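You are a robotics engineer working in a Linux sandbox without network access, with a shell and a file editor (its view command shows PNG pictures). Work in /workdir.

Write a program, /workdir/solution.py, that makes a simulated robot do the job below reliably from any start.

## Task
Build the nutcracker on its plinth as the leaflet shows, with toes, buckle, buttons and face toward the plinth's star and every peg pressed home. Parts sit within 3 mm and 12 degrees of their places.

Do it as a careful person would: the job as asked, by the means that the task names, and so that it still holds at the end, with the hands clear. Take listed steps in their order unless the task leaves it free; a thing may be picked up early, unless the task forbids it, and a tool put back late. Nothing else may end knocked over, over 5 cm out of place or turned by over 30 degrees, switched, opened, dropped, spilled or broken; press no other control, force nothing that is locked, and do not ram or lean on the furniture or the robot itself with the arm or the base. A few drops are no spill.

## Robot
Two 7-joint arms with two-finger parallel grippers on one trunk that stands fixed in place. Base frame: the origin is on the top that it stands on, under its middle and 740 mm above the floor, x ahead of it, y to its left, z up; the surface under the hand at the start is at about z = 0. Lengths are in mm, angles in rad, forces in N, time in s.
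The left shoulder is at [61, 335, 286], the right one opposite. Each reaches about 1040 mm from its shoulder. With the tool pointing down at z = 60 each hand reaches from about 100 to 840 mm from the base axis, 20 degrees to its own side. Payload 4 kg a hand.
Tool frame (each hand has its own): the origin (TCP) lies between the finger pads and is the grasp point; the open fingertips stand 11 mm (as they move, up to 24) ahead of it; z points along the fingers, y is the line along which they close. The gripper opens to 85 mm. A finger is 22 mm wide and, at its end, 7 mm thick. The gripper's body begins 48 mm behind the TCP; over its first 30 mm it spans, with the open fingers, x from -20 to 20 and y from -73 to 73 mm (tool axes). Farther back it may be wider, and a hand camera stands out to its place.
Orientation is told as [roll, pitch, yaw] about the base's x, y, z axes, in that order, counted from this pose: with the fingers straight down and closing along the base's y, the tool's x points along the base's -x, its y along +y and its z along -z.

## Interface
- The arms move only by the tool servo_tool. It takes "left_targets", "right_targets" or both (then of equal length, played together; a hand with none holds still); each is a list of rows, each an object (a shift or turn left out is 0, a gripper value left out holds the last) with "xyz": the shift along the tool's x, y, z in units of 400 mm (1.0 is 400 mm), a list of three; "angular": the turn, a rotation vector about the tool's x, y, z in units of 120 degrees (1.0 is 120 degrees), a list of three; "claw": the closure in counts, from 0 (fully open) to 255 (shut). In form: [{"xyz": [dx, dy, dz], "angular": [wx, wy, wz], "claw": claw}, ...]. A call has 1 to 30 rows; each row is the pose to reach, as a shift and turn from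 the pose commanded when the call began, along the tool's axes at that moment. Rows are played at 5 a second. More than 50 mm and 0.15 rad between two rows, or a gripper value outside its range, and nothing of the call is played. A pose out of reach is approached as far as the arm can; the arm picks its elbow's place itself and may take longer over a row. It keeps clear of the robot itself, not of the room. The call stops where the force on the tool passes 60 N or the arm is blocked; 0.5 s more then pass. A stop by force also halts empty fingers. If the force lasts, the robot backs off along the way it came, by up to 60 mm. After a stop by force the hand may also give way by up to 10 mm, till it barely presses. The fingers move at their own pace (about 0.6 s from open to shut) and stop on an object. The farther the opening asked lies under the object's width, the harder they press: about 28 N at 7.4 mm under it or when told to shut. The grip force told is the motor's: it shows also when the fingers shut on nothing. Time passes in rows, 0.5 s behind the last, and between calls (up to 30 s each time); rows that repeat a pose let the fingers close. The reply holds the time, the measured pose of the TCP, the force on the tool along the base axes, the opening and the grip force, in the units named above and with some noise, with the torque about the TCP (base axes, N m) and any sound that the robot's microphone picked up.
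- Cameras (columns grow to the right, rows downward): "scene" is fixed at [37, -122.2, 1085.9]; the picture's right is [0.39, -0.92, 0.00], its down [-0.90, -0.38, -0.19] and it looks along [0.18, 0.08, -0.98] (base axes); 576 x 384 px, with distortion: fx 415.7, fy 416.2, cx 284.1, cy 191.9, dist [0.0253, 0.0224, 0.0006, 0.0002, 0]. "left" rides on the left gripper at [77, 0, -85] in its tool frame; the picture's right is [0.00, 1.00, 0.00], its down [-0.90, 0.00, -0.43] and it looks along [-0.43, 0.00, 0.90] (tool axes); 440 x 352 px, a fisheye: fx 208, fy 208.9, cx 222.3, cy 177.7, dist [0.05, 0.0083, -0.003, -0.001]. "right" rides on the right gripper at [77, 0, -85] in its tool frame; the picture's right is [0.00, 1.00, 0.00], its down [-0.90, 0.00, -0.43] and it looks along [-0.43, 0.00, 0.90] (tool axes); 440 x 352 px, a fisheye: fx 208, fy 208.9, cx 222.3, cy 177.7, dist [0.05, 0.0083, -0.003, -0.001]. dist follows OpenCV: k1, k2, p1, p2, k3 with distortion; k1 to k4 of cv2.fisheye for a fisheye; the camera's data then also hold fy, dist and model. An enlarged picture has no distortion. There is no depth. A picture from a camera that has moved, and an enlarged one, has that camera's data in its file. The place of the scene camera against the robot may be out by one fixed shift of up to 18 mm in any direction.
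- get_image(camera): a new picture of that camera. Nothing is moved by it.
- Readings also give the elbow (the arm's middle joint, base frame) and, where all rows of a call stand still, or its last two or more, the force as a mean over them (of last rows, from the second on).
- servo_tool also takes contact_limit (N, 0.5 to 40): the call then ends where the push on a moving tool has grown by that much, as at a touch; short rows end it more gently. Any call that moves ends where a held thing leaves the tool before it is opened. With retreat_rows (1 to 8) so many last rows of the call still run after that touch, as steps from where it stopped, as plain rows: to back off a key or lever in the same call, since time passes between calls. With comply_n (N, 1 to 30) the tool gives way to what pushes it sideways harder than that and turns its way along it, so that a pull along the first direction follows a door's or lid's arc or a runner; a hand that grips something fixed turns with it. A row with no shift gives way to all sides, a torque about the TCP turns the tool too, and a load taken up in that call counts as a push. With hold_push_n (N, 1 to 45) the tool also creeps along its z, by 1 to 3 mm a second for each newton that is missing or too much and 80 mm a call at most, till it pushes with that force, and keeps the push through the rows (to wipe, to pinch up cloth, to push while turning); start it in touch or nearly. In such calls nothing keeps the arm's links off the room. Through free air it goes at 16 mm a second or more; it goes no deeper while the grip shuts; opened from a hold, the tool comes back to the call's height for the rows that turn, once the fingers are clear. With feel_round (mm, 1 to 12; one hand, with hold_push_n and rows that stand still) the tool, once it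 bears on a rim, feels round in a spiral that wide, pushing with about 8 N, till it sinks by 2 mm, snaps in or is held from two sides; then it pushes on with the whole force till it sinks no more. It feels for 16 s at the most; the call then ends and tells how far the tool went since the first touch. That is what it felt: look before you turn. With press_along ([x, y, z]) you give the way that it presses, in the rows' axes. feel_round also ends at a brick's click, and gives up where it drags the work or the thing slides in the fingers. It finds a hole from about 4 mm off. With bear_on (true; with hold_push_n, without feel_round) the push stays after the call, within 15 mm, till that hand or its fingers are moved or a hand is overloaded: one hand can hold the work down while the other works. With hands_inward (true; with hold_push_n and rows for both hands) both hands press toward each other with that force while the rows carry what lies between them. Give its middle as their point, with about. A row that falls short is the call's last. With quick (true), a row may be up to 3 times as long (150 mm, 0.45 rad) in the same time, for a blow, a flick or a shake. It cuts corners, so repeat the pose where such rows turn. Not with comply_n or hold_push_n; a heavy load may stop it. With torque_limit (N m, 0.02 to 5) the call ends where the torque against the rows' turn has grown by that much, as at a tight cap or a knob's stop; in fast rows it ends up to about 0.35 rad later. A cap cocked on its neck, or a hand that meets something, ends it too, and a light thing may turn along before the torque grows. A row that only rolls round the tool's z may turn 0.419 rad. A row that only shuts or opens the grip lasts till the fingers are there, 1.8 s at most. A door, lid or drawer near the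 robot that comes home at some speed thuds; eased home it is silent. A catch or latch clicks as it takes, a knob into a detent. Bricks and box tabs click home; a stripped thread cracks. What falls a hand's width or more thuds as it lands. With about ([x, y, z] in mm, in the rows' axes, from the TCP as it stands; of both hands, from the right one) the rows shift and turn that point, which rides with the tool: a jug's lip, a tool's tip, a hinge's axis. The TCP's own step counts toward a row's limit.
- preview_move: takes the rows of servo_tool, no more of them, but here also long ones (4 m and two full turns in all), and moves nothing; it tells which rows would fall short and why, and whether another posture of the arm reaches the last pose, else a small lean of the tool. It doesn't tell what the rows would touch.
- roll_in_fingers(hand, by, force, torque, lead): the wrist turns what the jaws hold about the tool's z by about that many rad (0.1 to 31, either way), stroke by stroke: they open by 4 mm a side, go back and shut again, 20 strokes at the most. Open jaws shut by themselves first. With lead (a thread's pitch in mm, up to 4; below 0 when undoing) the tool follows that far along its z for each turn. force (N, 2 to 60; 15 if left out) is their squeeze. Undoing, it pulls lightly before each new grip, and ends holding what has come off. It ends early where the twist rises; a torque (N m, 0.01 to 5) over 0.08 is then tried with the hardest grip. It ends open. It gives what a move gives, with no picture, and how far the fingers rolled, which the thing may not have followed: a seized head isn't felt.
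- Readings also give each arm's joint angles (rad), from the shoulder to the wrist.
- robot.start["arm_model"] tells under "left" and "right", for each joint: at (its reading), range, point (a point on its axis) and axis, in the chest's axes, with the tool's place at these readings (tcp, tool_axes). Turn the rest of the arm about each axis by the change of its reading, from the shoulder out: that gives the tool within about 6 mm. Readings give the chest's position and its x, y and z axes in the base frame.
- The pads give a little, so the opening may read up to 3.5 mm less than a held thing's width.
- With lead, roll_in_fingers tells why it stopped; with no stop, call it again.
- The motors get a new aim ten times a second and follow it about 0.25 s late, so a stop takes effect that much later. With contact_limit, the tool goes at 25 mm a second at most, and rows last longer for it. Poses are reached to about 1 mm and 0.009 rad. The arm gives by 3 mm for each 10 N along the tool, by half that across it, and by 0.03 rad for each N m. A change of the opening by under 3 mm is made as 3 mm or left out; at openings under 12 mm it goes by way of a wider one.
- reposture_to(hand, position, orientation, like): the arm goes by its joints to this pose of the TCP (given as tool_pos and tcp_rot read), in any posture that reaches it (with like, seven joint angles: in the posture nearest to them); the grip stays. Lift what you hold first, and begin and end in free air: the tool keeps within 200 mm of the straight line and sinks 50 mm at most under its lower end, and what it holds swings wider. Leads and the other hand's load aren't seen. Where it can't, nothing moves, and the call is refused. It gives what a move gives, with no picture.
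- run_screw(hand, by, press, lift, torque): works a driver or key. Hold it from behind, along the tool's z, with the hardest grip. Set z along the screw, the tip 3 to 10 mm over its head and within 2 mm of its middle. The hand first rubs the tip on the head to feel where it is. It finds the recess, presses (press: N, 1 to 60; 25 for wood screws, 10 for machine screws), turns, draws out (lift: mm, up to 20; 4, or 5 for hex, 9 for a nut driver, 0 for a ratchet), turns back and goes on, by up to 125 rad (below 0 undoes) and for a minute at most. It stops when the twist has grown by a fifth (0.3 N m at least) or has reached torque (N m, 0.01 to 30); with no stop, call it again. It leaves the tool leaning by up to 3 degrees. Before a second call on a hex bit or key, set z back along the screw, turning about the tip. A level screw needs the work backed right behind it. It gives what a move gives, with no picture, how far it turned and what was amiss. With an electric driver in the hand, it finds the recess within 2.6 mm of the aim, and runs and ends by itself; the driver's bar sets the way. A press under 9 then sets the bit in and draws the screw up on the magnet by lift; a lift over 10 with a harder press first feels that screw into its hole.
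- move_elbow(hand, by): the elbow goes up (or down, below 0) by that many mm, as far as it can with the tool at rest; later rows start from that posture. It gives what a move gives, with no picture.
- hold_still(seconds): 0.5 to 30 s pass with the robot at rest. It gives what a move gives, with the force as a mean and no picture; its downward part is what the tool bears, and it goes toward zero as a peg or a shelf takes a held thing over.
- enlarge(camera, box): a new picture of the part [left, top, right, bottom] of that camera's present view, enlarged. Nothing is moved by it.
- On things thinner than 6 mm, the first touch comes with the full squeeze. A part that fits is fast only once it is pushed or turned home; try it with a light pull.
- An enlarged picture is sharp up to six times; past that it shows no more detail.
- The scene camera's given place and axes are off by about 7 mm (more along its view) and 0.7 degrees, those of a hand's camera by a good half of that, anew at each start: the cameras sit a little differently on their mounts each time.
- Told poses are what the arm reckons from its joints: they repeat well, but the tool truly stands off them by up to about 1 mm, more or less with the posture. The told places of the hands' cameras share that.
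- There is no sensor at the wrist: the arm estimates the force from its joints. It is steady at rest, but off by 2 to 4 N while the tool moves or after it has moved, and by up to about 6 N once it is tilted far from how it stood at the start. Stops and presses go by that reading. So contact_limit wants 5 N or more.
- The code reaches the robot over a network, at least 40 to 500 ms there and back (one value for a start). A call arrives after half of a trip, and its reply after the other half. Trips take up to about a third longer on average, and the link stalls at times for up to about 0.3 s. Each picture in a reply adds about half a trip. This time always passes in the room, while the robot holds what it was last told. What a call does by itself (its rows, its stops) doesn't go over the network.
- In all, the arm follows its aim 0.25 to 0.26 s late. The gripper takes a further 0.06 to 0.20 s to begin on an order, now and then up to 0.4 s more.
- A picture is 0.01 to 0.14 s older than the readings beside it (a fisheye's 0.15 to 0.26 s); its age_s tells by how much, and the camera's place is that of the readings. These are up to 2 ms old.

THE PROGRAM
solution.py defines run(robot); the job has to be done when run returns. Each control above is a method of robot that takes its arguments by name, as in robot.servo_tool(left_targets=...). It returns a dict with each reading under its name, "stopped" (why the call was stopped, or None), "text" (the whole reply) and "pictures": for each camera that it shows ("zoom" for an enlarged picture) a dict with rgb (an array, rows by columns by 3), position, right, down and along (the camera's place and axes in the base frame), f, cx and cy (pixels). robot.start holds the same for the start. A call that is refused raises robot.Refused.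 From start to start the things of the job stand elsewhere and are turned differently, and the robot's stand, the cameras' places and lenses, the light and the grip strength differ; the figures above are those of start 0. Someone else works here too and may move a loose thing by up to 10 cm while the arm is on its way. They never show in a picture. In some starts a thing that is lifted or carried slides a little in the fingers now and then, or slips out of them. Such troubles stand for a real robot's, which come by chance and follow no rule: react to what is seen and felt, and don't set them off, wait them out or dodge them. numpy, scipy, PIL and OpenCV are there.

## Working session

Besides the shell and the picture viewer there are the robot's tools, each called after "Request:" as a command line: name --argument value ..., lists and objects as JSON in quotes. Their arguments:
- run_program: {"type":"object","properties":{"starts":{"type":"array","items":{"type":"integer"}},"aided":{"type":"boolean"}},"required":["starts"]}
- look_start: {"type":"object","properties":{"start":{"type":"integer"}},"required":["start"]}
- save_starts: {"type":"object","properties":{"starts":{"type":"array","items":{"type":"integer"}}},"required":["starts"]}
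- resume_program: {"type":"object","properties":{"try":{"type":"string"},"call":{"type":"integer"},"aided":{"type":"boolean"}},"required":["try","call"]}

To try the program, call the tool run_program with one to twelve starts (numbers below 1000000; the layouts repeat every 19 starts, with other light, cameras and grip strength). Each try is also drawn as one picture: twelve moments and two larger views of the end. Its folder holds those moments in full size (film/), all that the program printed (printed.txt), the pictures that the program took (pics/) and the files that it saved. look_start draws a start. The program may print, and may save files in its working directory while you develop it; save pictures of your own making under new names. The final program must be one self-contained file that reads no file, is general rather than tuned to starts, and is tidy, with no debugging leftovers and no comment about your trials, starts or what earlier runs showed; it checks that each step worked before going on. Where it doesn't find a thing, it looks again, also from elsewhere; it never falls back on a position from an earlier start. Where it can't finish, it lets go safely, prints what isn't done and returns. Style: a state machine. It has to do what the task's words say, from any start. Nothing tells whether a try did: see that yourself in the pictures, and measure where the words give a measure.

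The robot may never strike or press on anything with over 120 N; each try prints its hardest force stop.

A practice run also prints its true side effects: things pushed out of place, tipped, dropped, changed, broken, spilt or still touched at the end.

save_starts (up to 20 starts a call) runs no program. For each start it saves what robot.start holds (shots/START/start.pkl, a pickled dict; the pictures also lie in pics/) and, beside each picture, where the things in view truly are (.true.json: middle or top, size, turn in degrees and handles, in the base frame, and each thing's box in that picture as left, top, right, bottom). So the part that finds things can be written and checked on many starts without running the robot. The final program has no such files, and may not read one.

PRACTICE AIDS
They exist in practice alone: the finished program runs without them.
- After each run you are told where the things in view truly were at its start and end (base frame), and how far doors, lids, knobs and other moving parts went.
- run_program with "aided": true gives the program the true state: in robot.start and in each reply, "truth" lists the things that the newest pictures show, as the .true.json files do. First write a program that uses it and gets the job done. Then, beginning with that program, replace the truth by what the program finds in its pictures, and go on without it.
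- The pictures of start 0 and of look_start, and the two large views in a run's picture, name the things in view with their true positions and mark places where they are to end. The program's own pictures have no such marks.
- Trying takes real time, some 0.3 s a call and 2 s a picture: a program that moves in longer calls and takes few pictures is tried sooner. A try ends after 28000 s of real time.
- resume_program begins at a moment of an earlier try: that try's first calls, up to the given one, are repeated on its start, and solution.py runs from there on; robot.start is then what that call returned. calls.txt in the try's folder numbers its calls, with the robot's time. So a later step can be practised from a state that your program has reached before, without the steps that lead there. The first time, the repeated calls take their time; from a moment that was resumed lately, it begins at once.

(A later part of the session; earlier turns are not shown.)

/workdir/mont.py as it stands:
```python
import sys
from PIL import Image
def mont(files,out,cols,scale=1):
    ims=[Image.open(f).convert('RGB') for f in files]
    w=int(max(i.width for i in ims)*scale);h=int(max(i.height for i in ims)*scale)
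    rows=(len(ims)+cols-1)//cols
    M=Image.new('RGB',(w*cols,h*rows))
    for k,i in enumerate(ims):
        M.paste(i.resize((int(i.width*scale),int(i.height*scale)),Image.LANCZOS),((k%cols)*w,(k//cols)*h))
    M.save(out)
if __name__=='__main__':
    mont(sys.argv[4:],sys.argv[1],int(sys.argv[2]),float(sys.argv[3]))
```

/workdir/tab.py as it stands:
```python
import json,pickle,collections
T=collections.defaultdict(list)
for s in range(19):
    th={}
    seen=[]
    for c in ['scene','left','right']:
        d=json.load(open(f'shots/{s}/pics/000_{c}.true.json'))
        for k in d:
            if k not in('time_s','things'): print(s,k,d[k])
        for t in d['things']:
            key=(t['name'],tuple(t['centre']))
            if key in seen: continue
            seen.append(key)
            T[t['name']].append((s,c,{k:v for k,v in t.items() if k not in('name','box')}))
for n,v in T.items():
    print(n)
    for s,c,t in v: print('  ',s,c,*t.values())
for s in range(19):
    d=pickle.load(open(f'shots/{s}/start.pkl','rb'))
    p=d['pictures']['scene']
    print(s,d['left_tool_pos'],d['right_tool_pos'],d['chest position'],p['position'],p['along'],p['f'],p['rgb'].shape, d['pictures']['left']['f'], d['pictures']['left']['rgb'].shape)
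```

```bash
cd /workdir; python3 tab.py | cut -c1-170 | head -300; ls start0/pics shots/0 shots/0/pics
```

```text
plinth
   0 scene [317.0, -23.0, 12.0] [140.0, 100.0, 24.0] -45.0 0 [0.0, 24.0]
   1 scene [386.0, -29.0, 12.0] [140.0, 100.0, 24.0] -87.0 0 [0.0, 24.0]
   2 scene [202.0, 107.0, 12.0] [140.0, 100.0, 24.0] 125.0 0 [0.0, 24.0]
   3 scene [400.0, -69.0, 12.0] [140.0, 100.0, 24.0] -144.0 0 [0.0, 24.0]
   4 scene [386.0, 37.0, 12.0] [140.0, 100.0, 24.0] 68.0 0 [0.0, 24.0]
   5 scene [235.0, 97.0, 12.0] [140.0, 100.0, 24.0] 56.0 0 [0.0, 24.0]
   6 scene [328.0, -62.0, 12.0] [140.0, 100.0, 24.0] 28.0 0 [0.0, 24.0]
   7 scene [369.0, -91.0, 12.0] [140.0, 100.0, 24.0] 71.0 0 [0.0, 24.0]
   8 scene [310.0, -78.0, 12.0] [140.0, 100.0, 24.0] -29.0 0 [0.0, 24.0]
   9 scene [402.0, -2.0, 12.0] [140.0, 100.0, 24.0] 178.0 0 [0.0, 24.0]
   10 scene [431.0, 4.0, 12.0] [140.0, 100.0, 24.0] -61.0 0 [0.0, 24.0]
   11 scene [312.0, -14.0, 12.0] [140.0, 100.0, 24.0] 10.0 0 [0.0, 24.0]
   12 scene [296.0, -17.0, 12.0] [140.0, 100.0, 24.0] 12.0 0 [0.0, 24.0]
   13 scene [336.0, -77.0, 12.0] [140.0, 100.0, 24.0] -177.0 0 [0.0, 24.0]
   14 scene [398.0, 4.0, 12.0] [140.0, 100.0, 24.0] -22.0 0 [0.0, 24.0]
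   15 scene [347.0, -26.0, 12.0] [140.0, 100.0, 24.0] -169.0 0 [0.0, 24.0]
   16 scene [368.0, 128.0, 12.0] [140.0, 100.0, 24.0] 177.0 0 [0.0, 24.0]
   17 scene [312.0, -38.0, 12.0] [140.0, 100.0, 24.0] 42.0 0 [0.0, 24.0]
   18 scene [343.0, 40.0, 12.0] [140.0, 100.0, 24.0] -12.0 0 [0.0, 24.0]
belted waist
   0 scene [345.0, 176.0, 28.0] [62.0, 42.0, 26.0] -42.0 0 [15.0, 41.0]
   1 scene [394.0, 262.0, 28.0] [62.0, 42.0, 26.0] 75.0 0 [15.0, 41.0]
   2 scene [275.0, 378.0, 28.0] [62.0, 42.0, 26.0] 13.0 0 [15.0, 41.0]
   3 scene [299.0, 190.0, 28.0] [62.0, 42.0, 26.0] -14.0 0 [15.0, 41.0]
   4 scene [366.0, 357.0, 28.0] [62.0, 42.0, 26.0] 127.0 0 [15.0, 41.0]
   5 scene [216.0, 285.0, 28.0] [62.0, 42.0, 26.0] 29.0 0 [15.0, 41.0]
   6 scene [277.0, 163.0, 28.0] [62.0, 42.0, 26.0] -139.0 0 [15.0, 41.0]
   7 scene [270.0, 135.0, 28.0] [62.0, 42.0, 26.0] -90.0 0 [15.0, 41.0]
   8 scene [200.0, 216.0, 23.0] [62.0, 42.0, 26.0] 57.0 24 [-3.0, 49.0]
   9 scene [297.0, 411.0, 28.0] [62.0, 42.0, 26.0] 126.0 0 [15.0, 41.0]
   10 scene [253.0, 197.0, 24.0] [62.0, 42.0, 26.0] -180.0 23 [0.0, 48.0]
   11 scene [350.0, 180.0, 28.0] [62.0, 42.0, 26.0] -93.0 0 [15.0, 41.0]
   12 scene [253.0, 262.0, 23.0] [62.0, 42.0, 26.0] 78.0 32 [-3.0, 49.0]
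   13 scene [347.0, 163.0, 28.0] [62.0, 42.0, 26.0] -179.0 0 [15.0, 41.0]
   14 scene [343.0, 179.0, 28.0] [62.0, 42.0, 26.0] -38.0 0 [15.0, 41.0]
   15 scene [380.0, 176.0, 28.0] [62.0, 42.0, 26.0] -20.0 0 [15.0, 41.0]
   16 scene [343.0, 419.0, 28.0] [62.0, 42.0, 26.0] 91.0 0 [15.0, 41.0]
   17 scene [270.0, 185.0, 28.0] [62.0, 42.0, 26.0] -90.0 0 [15.0, 41.0]
   18 scene [275.0, 291.0, 28.0] [62.0, 42.0, 26.0] -127.0 0 [15.0, 41.0]
bent arm
   0 scene [419.0, -242.0, 54.0] [34.0, 45.0, 49.0] -87.0 2 [29.0, 79.0]
   1 scene [422.0, -241.0, 54.0] [34.0, 45.0, 49.0] -90.0 2 [29.0, 79.0]
   2 scene [326.0, -150.0, 54.0] [34.0, 45.0, 49.0] -93.0 2 [29.0, 79.0]
   3 scene [425.0, -233.0, 54.0] [34.0, 45.0, 49.0] -87.0 2 [29.0, 79.0]
   4 scene [422.0, -141.0, 54.0] [34.0, 45.0, 49.0] -90.0 2 [29.0, 79.0]
   5 scene [372.0, -141.0, 54.0] [34.0, 45.0, 49.0] -90.0 2 [29.0, 79.0]
   6 scene [397.0, -290.0, 54.0] [34.0, 45.0, 49.0] -89.0 2 [29.0, 79.0]
   7 scene [372.0, -291.0, 54.0] [34.0, 45.0, 49.0] -90.0 2 [29.0, 79.0]
   8 scene [372.0, -241.0, 54.0] [34.0, 45.0, 49.0] -90.0 2 [29.0, 79.0]
   9 scene [438.0, -164.0, 54.0] [34.0, 45.0, 49.0] -90.0 2 [29.0, 79.0]
   10 scene [422.0, -241.0, 54.0] [34.0, 45.0, 49.0] -90.0 2 [29.0, 79.0]
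   11 scene [424.0, -249.0, 54.0] [34.0, 45.0, 49.0] -87.0 2 [29.0, 79.0]
   12 scene [422.0, -191.0, 54.0] [34.0, 45.0, 49.0] -90.0 2 [29.0, 79.0]
   13 scene [447.0, -298.0, 54.0] [34.0, 45.0, 49.0] -92.0 2 [29.0, 79.0]
   14 scene [427.0, -248.0, 54.0] [34.0, 45.0, 49.0] -92.0 2 [29.0, 79.0]
   15 scene [422.0, -241.0, 54.0] [34.0, 45.0, 49.0] -90.0 2 [29.0, 79.0]
   16 scene [422.0, -41.0, 54.0] [34.0, 45.0, 49.0] -90.0 2 [29.0, 79.0]
   17 scene [358.0, -239.0, 54.0] [34.0, 45.0, 49.0] -84.0 2 [29.0, 79.0]
   18 scene [368.0, -175.0, 54.0] [34.0, 45.0, 49.0] -89.0 2 [29.0, 79.0]
straight arm
   0 scene [437.0, -308.0, 49.0] [34.0, 18.0, 60.0] -87.0 1 [19.0, 79.0]
   1 scene [435.0, -308.0, 49.0] [34.0, 18.0, 60.0] -90.0 1 [19.0, 79.0]
   2 scene [336.0, -217.0, 49.0] [34.0, 18.0, 60.0] -93.0 1 [19.0, 79.0]
   3 scene [442.0, -299.0, 49.0] [34.0, 18.0, 60.0] -87.0 1 [19.0, 79.0]
   4 scene [435.0, -209.0, 49.0] [34.0, 18.0, 60.0] -90.0 1 [19.0, 79.0]
   5 scene [385.0, -209.0, 49.0] [34.0, 18.0, 60.0] -90.0 1 [19.0, 79.0]
   6 scene [411.0, -357.0, 49.0] [34.0, 18.0, 60.0] -89.0 1 [19.0, 79.0]
   7 scene [385.0, -358.0, 49.0] [34.0, 18.0, 60.0] -90.0 1 [19.0, 79.0]
   8 scene [385.0, -308.0, 49.0] [34.0, 18.0, 60.0] -90.0 1 [19.0, 79.0]
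   9 scene [452.0, -231.0, 49.0] [34.0, 18.0, 60.0] -90.0 1 [19.0, 79.0]
   10 scene [435.0, -308.0, 49.0] [34.0, 18.0, 60.0] -90.0 1 [19.0, 79.0]
   11 scene [441.0, -315.0, 49.0] [34.0, 18.0, 60.0] -87.0 1 [19.0, 79.0]
   12 scene [435.0, -258.0, 49.0] [34.0, 18.0, 60.0] -90.0 1 [19.0, 79.0]
   13 scene [457.0, -366.0, 49.0] [34.0, 18.0, 60.0] -92.0 1 [19.0, 79.0]
   14 scene [438.0, -316.0, 49.0] [34.0, 18.0, 60.0] -92.0 1 [19.0, 79.0]
   15 scene [435.0, -309.0, 49.0] [34.0, 18.0, 60.0] -90.0 1 [19.0, 79.0]
   16 scene [435.0, -109.0, 49.0] [34.0, 18.0, 60.0] -90.0 1 [19.0, 79.0]
   17 scene [379.0, -304.0, 49.0] [34.0, 18.0, 60.0] -84.0 1 [19.0, 79.0]
   18 scene [382.0, -242.0, 49.0] [34.0, 18.0, 60.0] -89.0 1 [19.0, 79.0]
long staff
   0 scene [443.0, -414.0, 96.0] [14.0, 14.0, 186.0] -87.0 0 [3.0, 189.0]
   1 scene [435.0, -415.0, 96.0] [14.0, 14.0, 186.0] -90.0 0 [3.0, 189.0]
   2 scene [331.0, -324.0, 96.0] [14.0, 14.0, 186.0] -93.0 0 [3.0, 189.0]
   3 scene [448.0, -405.0, 96.0] [14.0, 14.0, 186.0] -87.0 0 [3.0, 189.0]
   4 scene [435.0, -315.0, 96.0] [14.0, 14.0, 186.0] -90.0 0 [3.0, 189.0]
   5 scene [385.0, -315.0, 96.0] [14.0, 14.0, 186.0] -90.0 0 [3.0, 189.0]
   6 scene [412.0, -463.0, 96.0] [14.0, 14.0, 186.0] -89.0 0 [3.0, 189.0]
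   7 scene [386.0, -465.0, 96.0] [14.0, 14.0, 186.0] -90.0 0 [3.0, 189.0]
   8 scene [386.0, -415.0, 96.0] [14.0, 14.0, 186.0] -90.0 0 [3.0, 189.0]
   9 scene [453.0, -337.0, 96.0] [14.0, 14.0, 186.0] -90.0 0 [3.0, 189.0]
   10 scene [435.0, -415.0, 96.0] [14.0, 14.0, 186.0] -90.0 0 [3.0, 189.0]
   11 scene [447.0, -421.0, 96.0] [14.0, 14.0, 186.0] -87.0 0 [3.0, 189.0]
   12 scene [435.0, -365.0, 96.0] [14.0, 14.0, 186.0] -90.0 0 [3.0, 189.0]
   13 scene [453.0, -472.0, 96.0] [14.0, 14.0, 186.0] -92.0 0 [3.0, 189.0]
   14 scene [435.0, -422.0, 96.0] [14.0, 14.0, 186.0] -92.0 0 [3.0, 189.0]
   15 scene [436.0, -415.0, 96.0] [14.0, 14.0, 186.0] -90.0 0 [3.0, 189.0]
   16 scene [435.0, -215.0, 96.0] [14.0, 14.0, 186.0] -90.0 0 [3.0, 189.0]
   17 scene [391.0, -410.0, 96.0] [14.0, 14.0, 186.0] -84.0 0 [3.0, 189.0]
   18 scene [383.0, -348.0, 96.0] [14.0, 14.0, 186.0] -89.0 0 [3.0, 189.0]
booted leg
   0 scene [190.0, 388.0, 10.0] [22.0, 33.0, 82.0] 97.0 89 [-3.0, 24.0]
   0 scene [306.0, 267.0, 46.0] [22.0, 33.0, 82.0] -95.0 0 [5.0, 87.0]
   1 scene [195.0, 405.0, 10.0] [22.0, 33.0, 82.0] 44.0 89 [-3.0, 24.0]
   1 scene [309.0, 285.0, 46.0] [22.0, 33.0, 82.0] -90.0 0 [5.0, 87.0]
   2 scene [38.0, 467.0, 10.0] [22.0, 33.0, 82.0] -46.0 89 [-3.0, 24.0]
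   2 scene [209.0, 385.0, 46.0] [22.0, 33.0, 82.0] -90.0 0 [5.0, 87.0]
   3 scene [301.0, 339.0, 46.0] [22.0, 33.0, 82.0] -85.0 0 [5.0, 87.0]
   3 scene [306.0, 279.0, 46.0] [22.0, 33.0, 82.0] -85.0 0 [5.0, 87.0]
   4 scene [172.0, 188.0, 10.0] [22.0, 33.0, 82.0] -143.0 89 [-3.0, 24.0]
   4 scene [212.0, 322.0, 10.0] [22.0, 33.0, 82.0] -97.0 90 [-3.0, 23.0]
   5 scene [184.0, 350.0, 10.0] [22.0, 33.0, 82.0] -167.0 89 [-3.0, 24.0]
   5 scene [260.0, 385.0, 46.0] [22.0, 33.0, 82.0] -90.0 0 [5.0, 87.0]
   6 scene [216.0, 338.0, 10.0] [22.0, 33.0, 82.0] -9.0 89 [-3.0, 24.0]
   6 scene [264.0, 234.0, 46.0] [22.0, 33.0, 82.0] -91.0 0 [5.0, 87.0]
   7 scene [138.0, 87.0, 10.0] [22.0, 33.0, 82.0] -145.0 89 [-3.0, 24.0]
   7 scene [259.0, 235.0, 46.0] [22.0, 33.0, 82.0] -90.0 0 [5.0, 87.0]
   8 scene [197.0, 332.0, 10.0] [22.0, 33.0, 82.0] 12.0 89 [-3.0, 24.0]
   8 scene [259.0, 285.0, 46.0] [22.0, 33.0, 82.0] -90.0 0 [5.0, 87.0]
   9 scene [217.0, 220.0, 10.0] [22.0, 33.0, 82.0] 162.0 89 [-3.0, 24.0]
   9 scene [205.0, 299.0, 12.0] [22.0, 33.0, 82.0] -89.0 102 [-13.0, 36.0]
   10 scene [221.0, 372.0, 10.0] [22.0, 33.0, 82.0] 32.0 89 [-3.0, 24.0]
   10 scene [309.0, 285.0, 46.0] [22.0, 33.0, 82.0] -90.0 0 [5.0, 87.0]
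   11 scene [251.0, 200.0, 11.0] [22.0, 33.0, 82.0] 59.0 89 [-1.0, 23.0]
   11 scene [308.0, 260.0, 46.0] [22.0, 33.0, 82.0] -90.0 0 [5.0, 87.0]
   12 scene [249.0, 354.0, 10.0] [22.0, 33.0, 82.0] 12.0 89 [-3.0, 24.0]
   12 scene [309.0, 335.0, 46.0] [22.0, 33.0, 82.0] -90.0 0 [5.0, 87.0]
   13 scene [233.0, 123.0, 10.0] [22.0, 33.0, 82.0] 13.0 89 [-3.0, 24.0]
   13 scene [309.0, 235.0, 46.0] [22.0, 33.0, 82.0] -90.0 0 [5.0, 87.0]
   14 scene [228.0, 192.0, 10.0] [22.0, 33.0, 82.0] -156.0 89 [-3.0, 24.0]
   14 scene [309.0, 285.0, 46.0] [22.0, 33.0, 82.0] -90.0 0 [5.0, 87.0]
   15 scene [174.0, 147.0, 10.0] [22.0, 33.0, 82.0] 150.0 89 [-3.0, 24.0]
   15 scene [310.0, 285.0, 46.0] [22.0, 33.0, 82.0] -90.0 0 [5.0, 87.0]
   16 scene [199.0, 309.0, 10.0] [22.0, 33.0, 82.0] -159.0 89 [-3.0, 24.0]
   16 scene [220.0, 452.0, 10.0] [22.0, 33.0, 82.0] -110.0 90 [-3.0, 23.0]
   17 scene [196.0, 308.0, 10.0] [22.0, 33.0, 82.0] 6.0 89 [-3.0, 24.0]
   17 scene [260.0, 285.0, 46.0] [22.0, 33.0, 82.0] -90.0 0 [5.0, 87.0]
   18 scene [259.0, 395.0, 46.0] [22.0, 33.0, 82.0] -90.0 0 [5.0, 87.0]
   18 scene [150.0, 357.0, 10.0] [22.0, 33.0, 82.0] -100.0 90 [-3.0, 23.0]
buttoned coat
   0 scene [413.0, 154.0, 34.0] [62.0, 40.0, 58.0] -95.0 0 [5.0, 63.0]
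   1 scene [425.0, 181.0, 34.0] [62.0, 40.0, 58.0] -90.0 0 [5.0, 63.0]
   2 scene [325.0, 281.0, 34.0] [62.0, 40.0, 58.0] -90.0 0 [5.0, 63.0]
   3 scene [429.0, 185.0, 34.0] [62.0, 40.0, 58.0] -85.0 0 [5.0, 63.0]
   4 scene [506.0, 210.0, 27.0] [62.0, 40.0, 58.0] 86.0 30 [-9.0, 62.0]
   5 scene [375.0, 281.0, 34.0] [62.0, 40.0, 58.0] -90.0 0 [5.0, 63.0]
   6 scene [377.0, 128.0, 34.0] [62.0, 40.0, 58.0] -91.0 0 [5.0, 63.0]
   7 scene [375.0, 131.0, 34.0] [62.0, 40.0, 58.0] -90.0 0 [5.0, 63.0]
   8 scene [375.0, 181.0, 34.0] [62.0, 40.0, 58.0] -90.0 0 [5.0, 63.0]
   9 scene [446.0, 158.0, 20.0] [62.0, 40.0, 58.0] 161.0 90 [0.0, 40.0]
   10 scene [425.0, 181.0, 34.0] [62.0, 40.0, 58.0] -90.0 0 [5.0, 63.0]
   11 scene [423.0, 155.0, 34.0] [62.0, 40.0, 58.0] -90.0 0 [5.0, 63.0]
   12 scene [425.0, 231.0, 34.0] [62.0, 40.0, 58.0] -90.0 0 [5.0, 63.0]
   13 scene [425.0, 131.0, 34.0] [62.0, 40.0, 58.0] -90.0 0 [5.0, 63.0]
   14 scene [425.0, 181.0, 34.0] [62.0, 40.0, 58.0] -90.0 0 [5.0, 63.0]
   15 scene [543.0, 260.0, 20.0] [62.0, 40.0, 58.0] -103.0 90 [0.0, 40.0]
   16 scene [426.0, 382.0, 34.0] [62.0, 40.0, 58.0] -91.0 0 [5.0, 63.0]
   17 scene [375.0, 181.0, 34.0] [62.0, 40.0, 58.0] -90.0 0 [5.0, 63.0]
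   18 scene [374.0, 126.0, 20.0] [62.0, 40.0, 58.0] -10.0 90 [0.0, 40.0]
bearded head
   0 scene [469.0, 414.0, 17.0] [34.0, 34.0, 50.0] 161.0 90 [0.0, 34.0]
   1 scene [588.0, 329.0, 17.0] [34.0, 34.0, 50.0] 165.0 90 [-6.0, 40.0]
   2 scene [350.0, 553.0, 17.0] [34.0, 34.0, 50.0] 176.0 90 [-7.0, 41.0]
   3 scene [442.0, 63.0, 17.0] [34.0, 34.0, 50.0] 2.0 90 [-4.0, 38.0]
   4 scene [346.0, 537.0, 17.0] [34.0, 34.0, 50.0] 2.0 90 [-7.0, 41.0]
   5 scene [475.0, 463.0, 17.0] [34.0, 34.0, 50.0] -83.0 90 [0.0, 34.0]
   6 scene [531.0, 325.0, 25.0] [34.0, 34.0, 50.0] -119.0 180 [0.0, 50.0]
   7 scene [510.0, 288.0, 17.0] [34.0, 34.0, 50.0] -65.0 90 [0.0, 34.0]
   8 scene [375.0, 330.0, 30.0] [34.0, 34.0, 50.0] -90.0 0 [5.0, 55.0]
   9 scene [479.0, 534.0, 17.0] [34.0, 34.0, 50.0] 75.0 90 [-7.0, 41.0]
   10 scene [540.0, 245.0, 17.0] [34.0, 34.0, 50.0] -88.0 90 [0.0, 35.0]
   11 scene [623.0, 237.0, 17.0] [34.0, 34.0, 50.0] 61.0 90 [0.0, 34.0]
   12 scene [478.0, 473.0, 17.0] [34.0, 34.0, 50.0] 96.0 90 [-3.0, 36.0]
   13 scene [510.0, 453.0, 17.0] [34.0, 34.0, 50.0] 57.0 90 [-7.0, 41.0]
   14 scene [551.0, 248.0, 17.0] [34.0, 34.0, 50.0] 110.0 90 [0.0, 34.0]
   15 scene [425.0, 330.0, 30.0] [34.0, 34.0, 50.0] -90.0 0 [5.0, 55.0]
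   16 scene [428.0, 531.0, 30.0] [34.0, 34.0, 50.0] -91.0 0 [5.0, 55.0]
   17 scene [375.0, 330.0, 30.0] [34.0, 34.0, 50.0] -90.0 0 [5.0, 55.0]
   18 scene [502.0, 455.0, 17.0] [34.0, 34.0, 50.0] 149.0 90 [0.0, 34.0]
tall hat
   0 scene [154.0, -192.0, 20.0] [40.0, 40.0, 52.0] -118.0 89 [-4.0, 44.0]
   1 scene [199.0, -241.0, 20.0] [40.0, 40.0, 52.0] -164.0 89 [-9.0, 49.0]
   2 scene [136.0, -176.0, 20.0] [40.0, 40.0, 52.0] 84.0 89 [-9.0, 48.0]
   3 scene [210.0, -183.0, 20.0] [40.0, 40.0, 52.0] 179.0 89 [-7.0, 47.0]
   4 scene [235.0, -112.0, 20.0] [40.0, 40.0, 52.0] -92.0 89 [-3.0, 43.0]
   5 scene [165.0, -82.0, 20.0] [40.0, 40.0, 52.0] -4.0 89 [-9.0, 48.0]
   6 scene [160.0, -322.0, 20.0] [40.0, 40.0, 52.0] -168.0 89 [-4.0, 44.0]
   7 scene [157.0, -333.0, 20.0] [40.0, 40.0, 52.0] -177.0 89 [-2.0, 42.0]
   8 scene [142.0, -211.0, 20.0] [40.0, 40.0, 52.0] -62.0 89 [-1.0, 40.0]
   9 scene [229.0, -104.0, 20.0] [40.0, 40.0, 52.0] 109.0 89 [-2.0, 42.0]
   10 scene [227.0, -200.0, 20.0] [40.0, 40.0, 52.0] 151.0 89 [-8.0, 47.0]
   11 scene [317.0, -243.0, 31.0] [40.0, 40.0, 52.0] -87.0 0 [5.0, 57.0]
   12 scene [119.0, -201.0, 20.0] [40.0, 40.0, 52.0] 175.0 89 [-1.0, 40.0]
   13 scene [304.0, -209.0, 20.0] [40.0, 40.0, 52.0] 176.0 89 [-1.0, 40.0]
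   14 scene [250.0, -184.0, 20.0] [40.0, 40.0, 52.0] 169.0 89 [-4.0, 43.0]
   15 scene [315.0, -230.0, 31.0] [40.0, 40.0, 52.0] -90.0 0 [5.0, 57.0]
   16 scene [160.0, -230.0, 20.0] [40.0, 40.0, 52.0] -91.0 89 [-9.0, 49.0]
   17 scene [164.0, -256.0, 20.0] [40.0, 40.0, 52.0] 160.0 89 [-8.0, 47.0]
   18 scene [121.0, -233.0, 20.0] [40.0, 40.0, 52.0] 10.0 89 [-8.0, 48.0]
hat plume
   0 scene [215.0, -328.0, 8.0] [15.0, 15.0, 36.0] -118.0 90 [0.0, 15.0]
   1 scene [222.0, -333.0, 8.0] [15.0, 15.0, 36.0] -82.0 90 [0.0, 15.0]
   2 scene [146.0, -279.0, 8.0] [15.0, 15.0, 36.0] -36.0 90 [0.0, 15.0]
   3 scene [245.0, -368.0, 8.0] [15.0, 15.0, 36.0] 154.0 90 [0.0, 15.0]
   4 scene [315.0, -290.0, 24.0] [15.0, 15.0, 36.0] -90.0 0 [6.0, 42.0]
   5 scene [177.0, -240.0, 8.0] [15.0, 15.0, 36.0] 19.0 90 [0.0, 15.0]
   6 scene [188.0, -422.0, 8.0] [15.0, 15.0, 36.0] -31.0 90 [0.0, 15.0]
   7 scene [180.0, -382.0, 8.0] [15.0, 15.0, 36.0] -137.0 90 [0.0, 15.0]
   8 scene [198.0, -343.0, 7.0] [15.0, 15.0, 36.0] 62.0 90 [-1.0, 16.0]
   9 scene [232.0, -307.0, 8.0] [15.0, 15.0, 36.0] -35.0 90 [0.0, 15.0]
   10 scene [248.0, -422.0, 8.0] [15.0, 15.0, 36.0] -138.0 90 [0.0, 15.0]
   11 scene [258.0, -364.0, 8.0] [15.0, 15.0, 36.0] -140.0 90 [0.0, 15.0]
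   12 scene [252.0, -377.0, 8.0] [15.0, 15.0, 36.0] -48.0 90 [0.0, 15.0]
   13 scene [245.0, -455.0, 8.0] [15.0, 15.0, 36.0] -135.0 90 [0.0, 15.0]
   14 scene [252.0, -399.0, 8.0] [15.0, 15.0, 36.0] -47.0 90 [0.0, 15.0]
   15 scene [253.0, -331.0, 8.0] [15.0, 15.0, 36.0] 158.0 90 [0.0, 15.0]
   16 scene [315.0, -190.0, 24.0] [15.0, 15.0, 36.0] -90.0 0 [6.0, 42.0]
   17 scene [201.0, -364.0, 8.0] [15.0, 15.0, 36.0] 159.0 90 [0.0, 15.0]
   18 scene [165.0, -277.0, 8.0] [15.0, 15.0, 36.0] -121.0 90 [0.0, 15.0]
toy drum
   0 scene [317.0, -316.0, 23.0] [30.0, 30.0, 36.0] -87.0 0 [5.0, 41.0]
   1 scene [315.0, -310.0, 23.0] [30.0, 30.0, 36.0] -90.0 0 [5.0, 41.0]
   2 scene [216.0, -213.0, 23.0] [30.0, 30.0, 36.0] -93.0 0 [5.0, 41.0]
   3 scene [168.0, -336.0, 18.0] [30.0, 30.0, 36.0] -100.0 0 [0.0, 36.0]
   4 scene [127.0, -246.0, 18.0] [30.0, 30.0, 36.0] -31.0 0 [0.0, 36.0]
   5 scene [265.0, -210.0, 23.0] [30.0, 30.0, 36.0] -90.0 0 [5.0, 41.0]
   6 scene [53.0, -451.0, 18.0] [30.0, 30.0, 36.0] -63.0 0 [0.0, 36.0]
   7 scene [265.0, -360.0, 23.0] [30.0, 30.0, 36.0] -90.0 0 [5.0, 41.0]
   8 scene [182.0, -417.0, 15.0] [30.0, 30.0, 36.0] -87.0 90 [-2.0, 32.0]
   9 scene [185.0, -223.0, 18.0] [30.0, 30.0, 36.0] 65.0 0 [0.0, 36.0]
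   10 scene [184.0, -332.0, 18.0] [30.0, 30.0, 36.0] 88.0 0 [0.0, 36.0]
   11 scene [176.0, -348.0, 18.0] [30.0, 30.0, 36.0] 23.0 0 [0.0, 36.0]
   12 scene [315.0, -260.0, 23.0] [30.0, 30.0, 36.0] -90.0 0 [5.0, 41.0]
   13 scene [205.0, -377.0, 18.0] [30.0, 30.0, 36.0] 73.0 0 [0.0, 36.0]
   14 scene [222.0, -340.0, 15.0] [30.0, 30.0, 36.0] -94.0 90 [-2.0, 32.0]
   15 scene [157.0, -343.0, 18.0] [30.0, 30.0, 36.0] 113.0 0 [0.0, 36.0]
   16 scene [164.0, -134.0, 18.0] [30.0, 30.0, 36.0] -102.0 0 [0.0, 36.0]
   17 scene [260.0, -318.0, 23.0] [30.0, 30.0, 36.0] -84.0 0 [5.0, 41.0]
   18 scene [168.0, -325.0, 15.0] [30.0, 30.0, 36.0] 89.0 90 [-2.0, 32.0]
nutcracker leaflet
   0 scene [621.0, -4.0, 133.0] [420.0, 193.0, 265.0] -90.0 0 [0.0, 265.0]
   1 scene [627.0, 59.0, 133.0] [420.0, 193.0, 265.0] -91.0 0 [0.0, 265.0]
   2 scene [519.0, 118.0, 133.0] [420.0, 193.0, 265.0] -90.0 0 [0.0, 265.0]
   3 scene [616.0, -46.0, 133.0] [420.0, 193.0, 265.0] -90.0 0 [0.0, 265.0]
   4 scene [625.0, 65.0, 133.0] [420.0, 193.0, 265.0] -90.0 0 [0.0, 265.0]
   5 scene [577.0, 75.0, 133.0] [420.0, 193.0, 265.0] -91.0 0 [0.0, 265.0]
   6 scene [575.0, -85.0, 133.0] [420.0, 193.0, 265.0] -90.0 0 [0.0, 265.0]
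   7 scene [569.0, -68.0, 133.0] [420.0, 193.0, 265.0] -86.0 0 [0.0, 265.0]
   8 scene [575.0, 12.0, 133.0] [420.0, 193.0, 265.0] -92.0 0 [0.0, 265.0]
   9 scene [632.0, 79.0, 133.0] [420.0, 193.0, 265.0] -90.0 0 [0.0, 265.0]
   10 scene [625.0, 4.0, 133.0] [420.0, 193.0, 265.0] -90.0 0 [0.0, 265.0]
   11 scene [625.0, -35.0, 133.0] [420.0, 193.0, 265.0] -90.0 0 [0.0, 265.0]
   12 scene [614.0, 63.0, 133.0] [420.0, 193.0, 265.0] -93.0 0 [0.0, 265.0]
   13 scene [632.0, -94.0, 133.0] [420.0, 193.0, 265.0] -90.0 0 [0.0, 265.0]
   14 scene [622.0, -13.0, 133.0] [420.0, 193.0, 265.0] -92.0 0 [0.0, 265.0]
   15 scene [611.0, -48.0, 133.0] [420.0, 193.0, 265.0] -90.0 0 [0.0, 265.0]
   16 scene [626.0, 232.0, 133.0] [420.0, 193.0, 265.0] -88.0 0 [0.0, 265.0]
   17 scene [566.0, -11.0, 133.0] [420.0, 193.0, 265.0] -88.0 0 [0.0, 265.0]
   18 scene [559.0, 35.0, 133.0] [420.0, 193.0, 265.0] -87.0 0 [0.0, 265.0]
body board
   0 scene [369.0, 227.0, 8.0] [270.0, 220.0, 15.0] -95.0 0 [0.0, 15.0]
   1 scene [375.0, 250.0, 8.0] [270.0, 220.0, 15.0] -90.0 0 [0.0, 15.0]
   2 scene [275.0, 350.0, 8.0] [270.0, 220.0, 15.0] -90.0 0 [0.0, 15.0]
   3 scene [374.0, 250.0, 8.0] [270.0, 220.0, 15.0] -85.0 0 [0.0, 15.0]
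   4 scene [375.0, 350.0, 8.0] [270.0, 220.0, 15.0] -90.0 0 [0.0, 15.0]
   5 scene [325.0, 350.0, 8.0] [270.0, 220.0, 15.0] -90.0 0 [0.0, 15.0]
   6 scene [329.0, 197.0, 8.0] [270.0, 220.0, 15.0] -91.0 0 [0.0, 15.0]
   7 scene [325.0, 200.0, 8.0] [270.0, 220.0, 15.0] -90.0 0 [0.0, 15.0]
   8 scene [325.0, 250.0, 8.0] [270.0, 220.0, 15.0] -90.0 0 [0.0, 15.0]
   9 scene [385.0, 350.0, 8.0] [270.0, 220.0, 15.0] -90.0 0 [0.0, 15.0]
   10 scene [375.0, 250.0, 8.0] [270.0, 220.0, 15.0] -90.0 0 [0.0, 15.0]
   11 scene [373.0, 224.0, 8.0] [270.0, 220.0, 15.0] -90.0 0 [0.0, 15.0]
   12 scene [375.0, 300.0, 8.0] [270.0, 220.0, 15.0] -90.0 0 [0.0, 15.0]
   13 scene [375.0, 200.0, 8.0] [270.0, 220.0, 15.0] -90.0 0 [0.0, 15.0]
   14 scene [375.0, 250.0, 8.0] [270.0, 220.0, 15.0] -90.0 0 [0.0, 15.0]
   15 scene [375.0, 250.0, 8.0] [270.0, 220.0, 15.0] -90.0 0 [0.0, 15.0]
   16 scene [377.0, 451.0, 8.0] [270.0, 220.0, 15.0] -91.0 0 [0.0, 15.0]
   17 scene [325.0, 250.0, 8.0] [270.0, 220.0, 15.0] -90.0 0 [0.0, 15.0]
   18 scene [325.0, 300.0, 8.0] [270.0, 220.0, 15.0] -90.0 0 [0.0, 15.0]
head board
   0 scene [378.0, -323.0, 37.0] [270.0, 220.0, 73.0] -87.0 0 [0.0, 73.0]
   1 scene [375.0, -320.0, 37.0] [270.0, 220.0, 73.0] -90.0 0 [0.0, 73.0]
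   2 scene [275.0, -226.0, 37.0] [270.0, 220.0, 73.0] -93.0 0 [0.0, 73.0]
   3 scene [383.0, -314.0, 37.0] [270.0, 220.0, 73.0] -87.0 0 [0.0, 73.0]
   4 scene [375.0, -220.0, 37.0] [270.0, 220.0, 73.0] -90.0 0 [0.0, 73.0]
   5 scene [325.0, -220.0, 37.0] [270.0, 220.0, 73.0] -90.0 0 [0.0, 73.0]
   6 scene [351.0, -369.0, 37.0] [270.0, 220.0, 73.0] -89.0 0 [0.0, 73.0]
   7 scene [325.0, -370.0, 37.0] [270.0, 220.0, 73.0] -90.0 0 [0.0, 73.0]
   8 scene [325.0, -320.0, 37.0] [270.0, 220.0, 73.0] -90.0 0 [0.0, 73.0]
   9 scene [392.0, -242.0, 37.0] [270.0, 220.0, 73.0] -90.0 0 [0.0, 73.0]
   10 scene [375.0, -320.0, 37.0] [270.0, 220.0, 73.0] -90.0 0 [0.0, 73.0]
   11 scene [382.0, -329.0, 37.0] [270.0, 220.0, 73.0] -87.0 0 [0.0, 73.0]
   12 scene [375.0, -270.0, 37.0] [270.0, 220.0, 73.0] -90.0 0 [0.0, 73.0]
   13 scene [397.0, -375.0, 37.0] [270.0, 220.0, 73.0] -92.0 0 [0.0, 73.0]
   14 scene [378.0, -325.0, 37.0] [270.0, 220.0, 73.0] -92.0 0 [0.0, 73.0]
   15 scene [375.0, -320.0, 37.0] [270.0, 220.0, 73.0] -90.0 0 [0.0, 73.0]
   16 scene [375.0, -120.0, 37.0] [270.0, 220.0, 73.0] -90.0 0 [0.0, 73.0]
   17 scene [320.0, -322.0, 37.0] [270.0, 220.0, 73.0] -84.0 0 [0.0, 73.0]
   18 scene [322.0, -254.0, 37.0] [270.0, 220.0, 73.0] -89.0 0 [0.0, 73.0]
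0 [446.5, 112.2, 286.9] [359.3, -286.5, 346.9] [0.1, 0.1, 285.8] [  37.  -122.2 1085.9] [ 0.1779  0.0753 -0.9812] 415.7 (384, 576, 3) 208.0 (352, 440, 3)
shots/0:
pics
start.pkl

shots/0/pics:
000_left.json
000_left.png
000_left.true.json
000_right.json
000_right.png
000_right.true.json
000_scene.json
000_scene.png
000_scene.true.json

start0/pics:
000_left.json
000_left.png
000_right.json
000_right.png
000_scene.json
000_scene.png
```

```bash
cd /workdir; python3 mont.py v/a.png 3 1.0 shots/{0,1,2,3,4,5,6,7,8}/pics/000_scene.png
```

```text
(no output)
```

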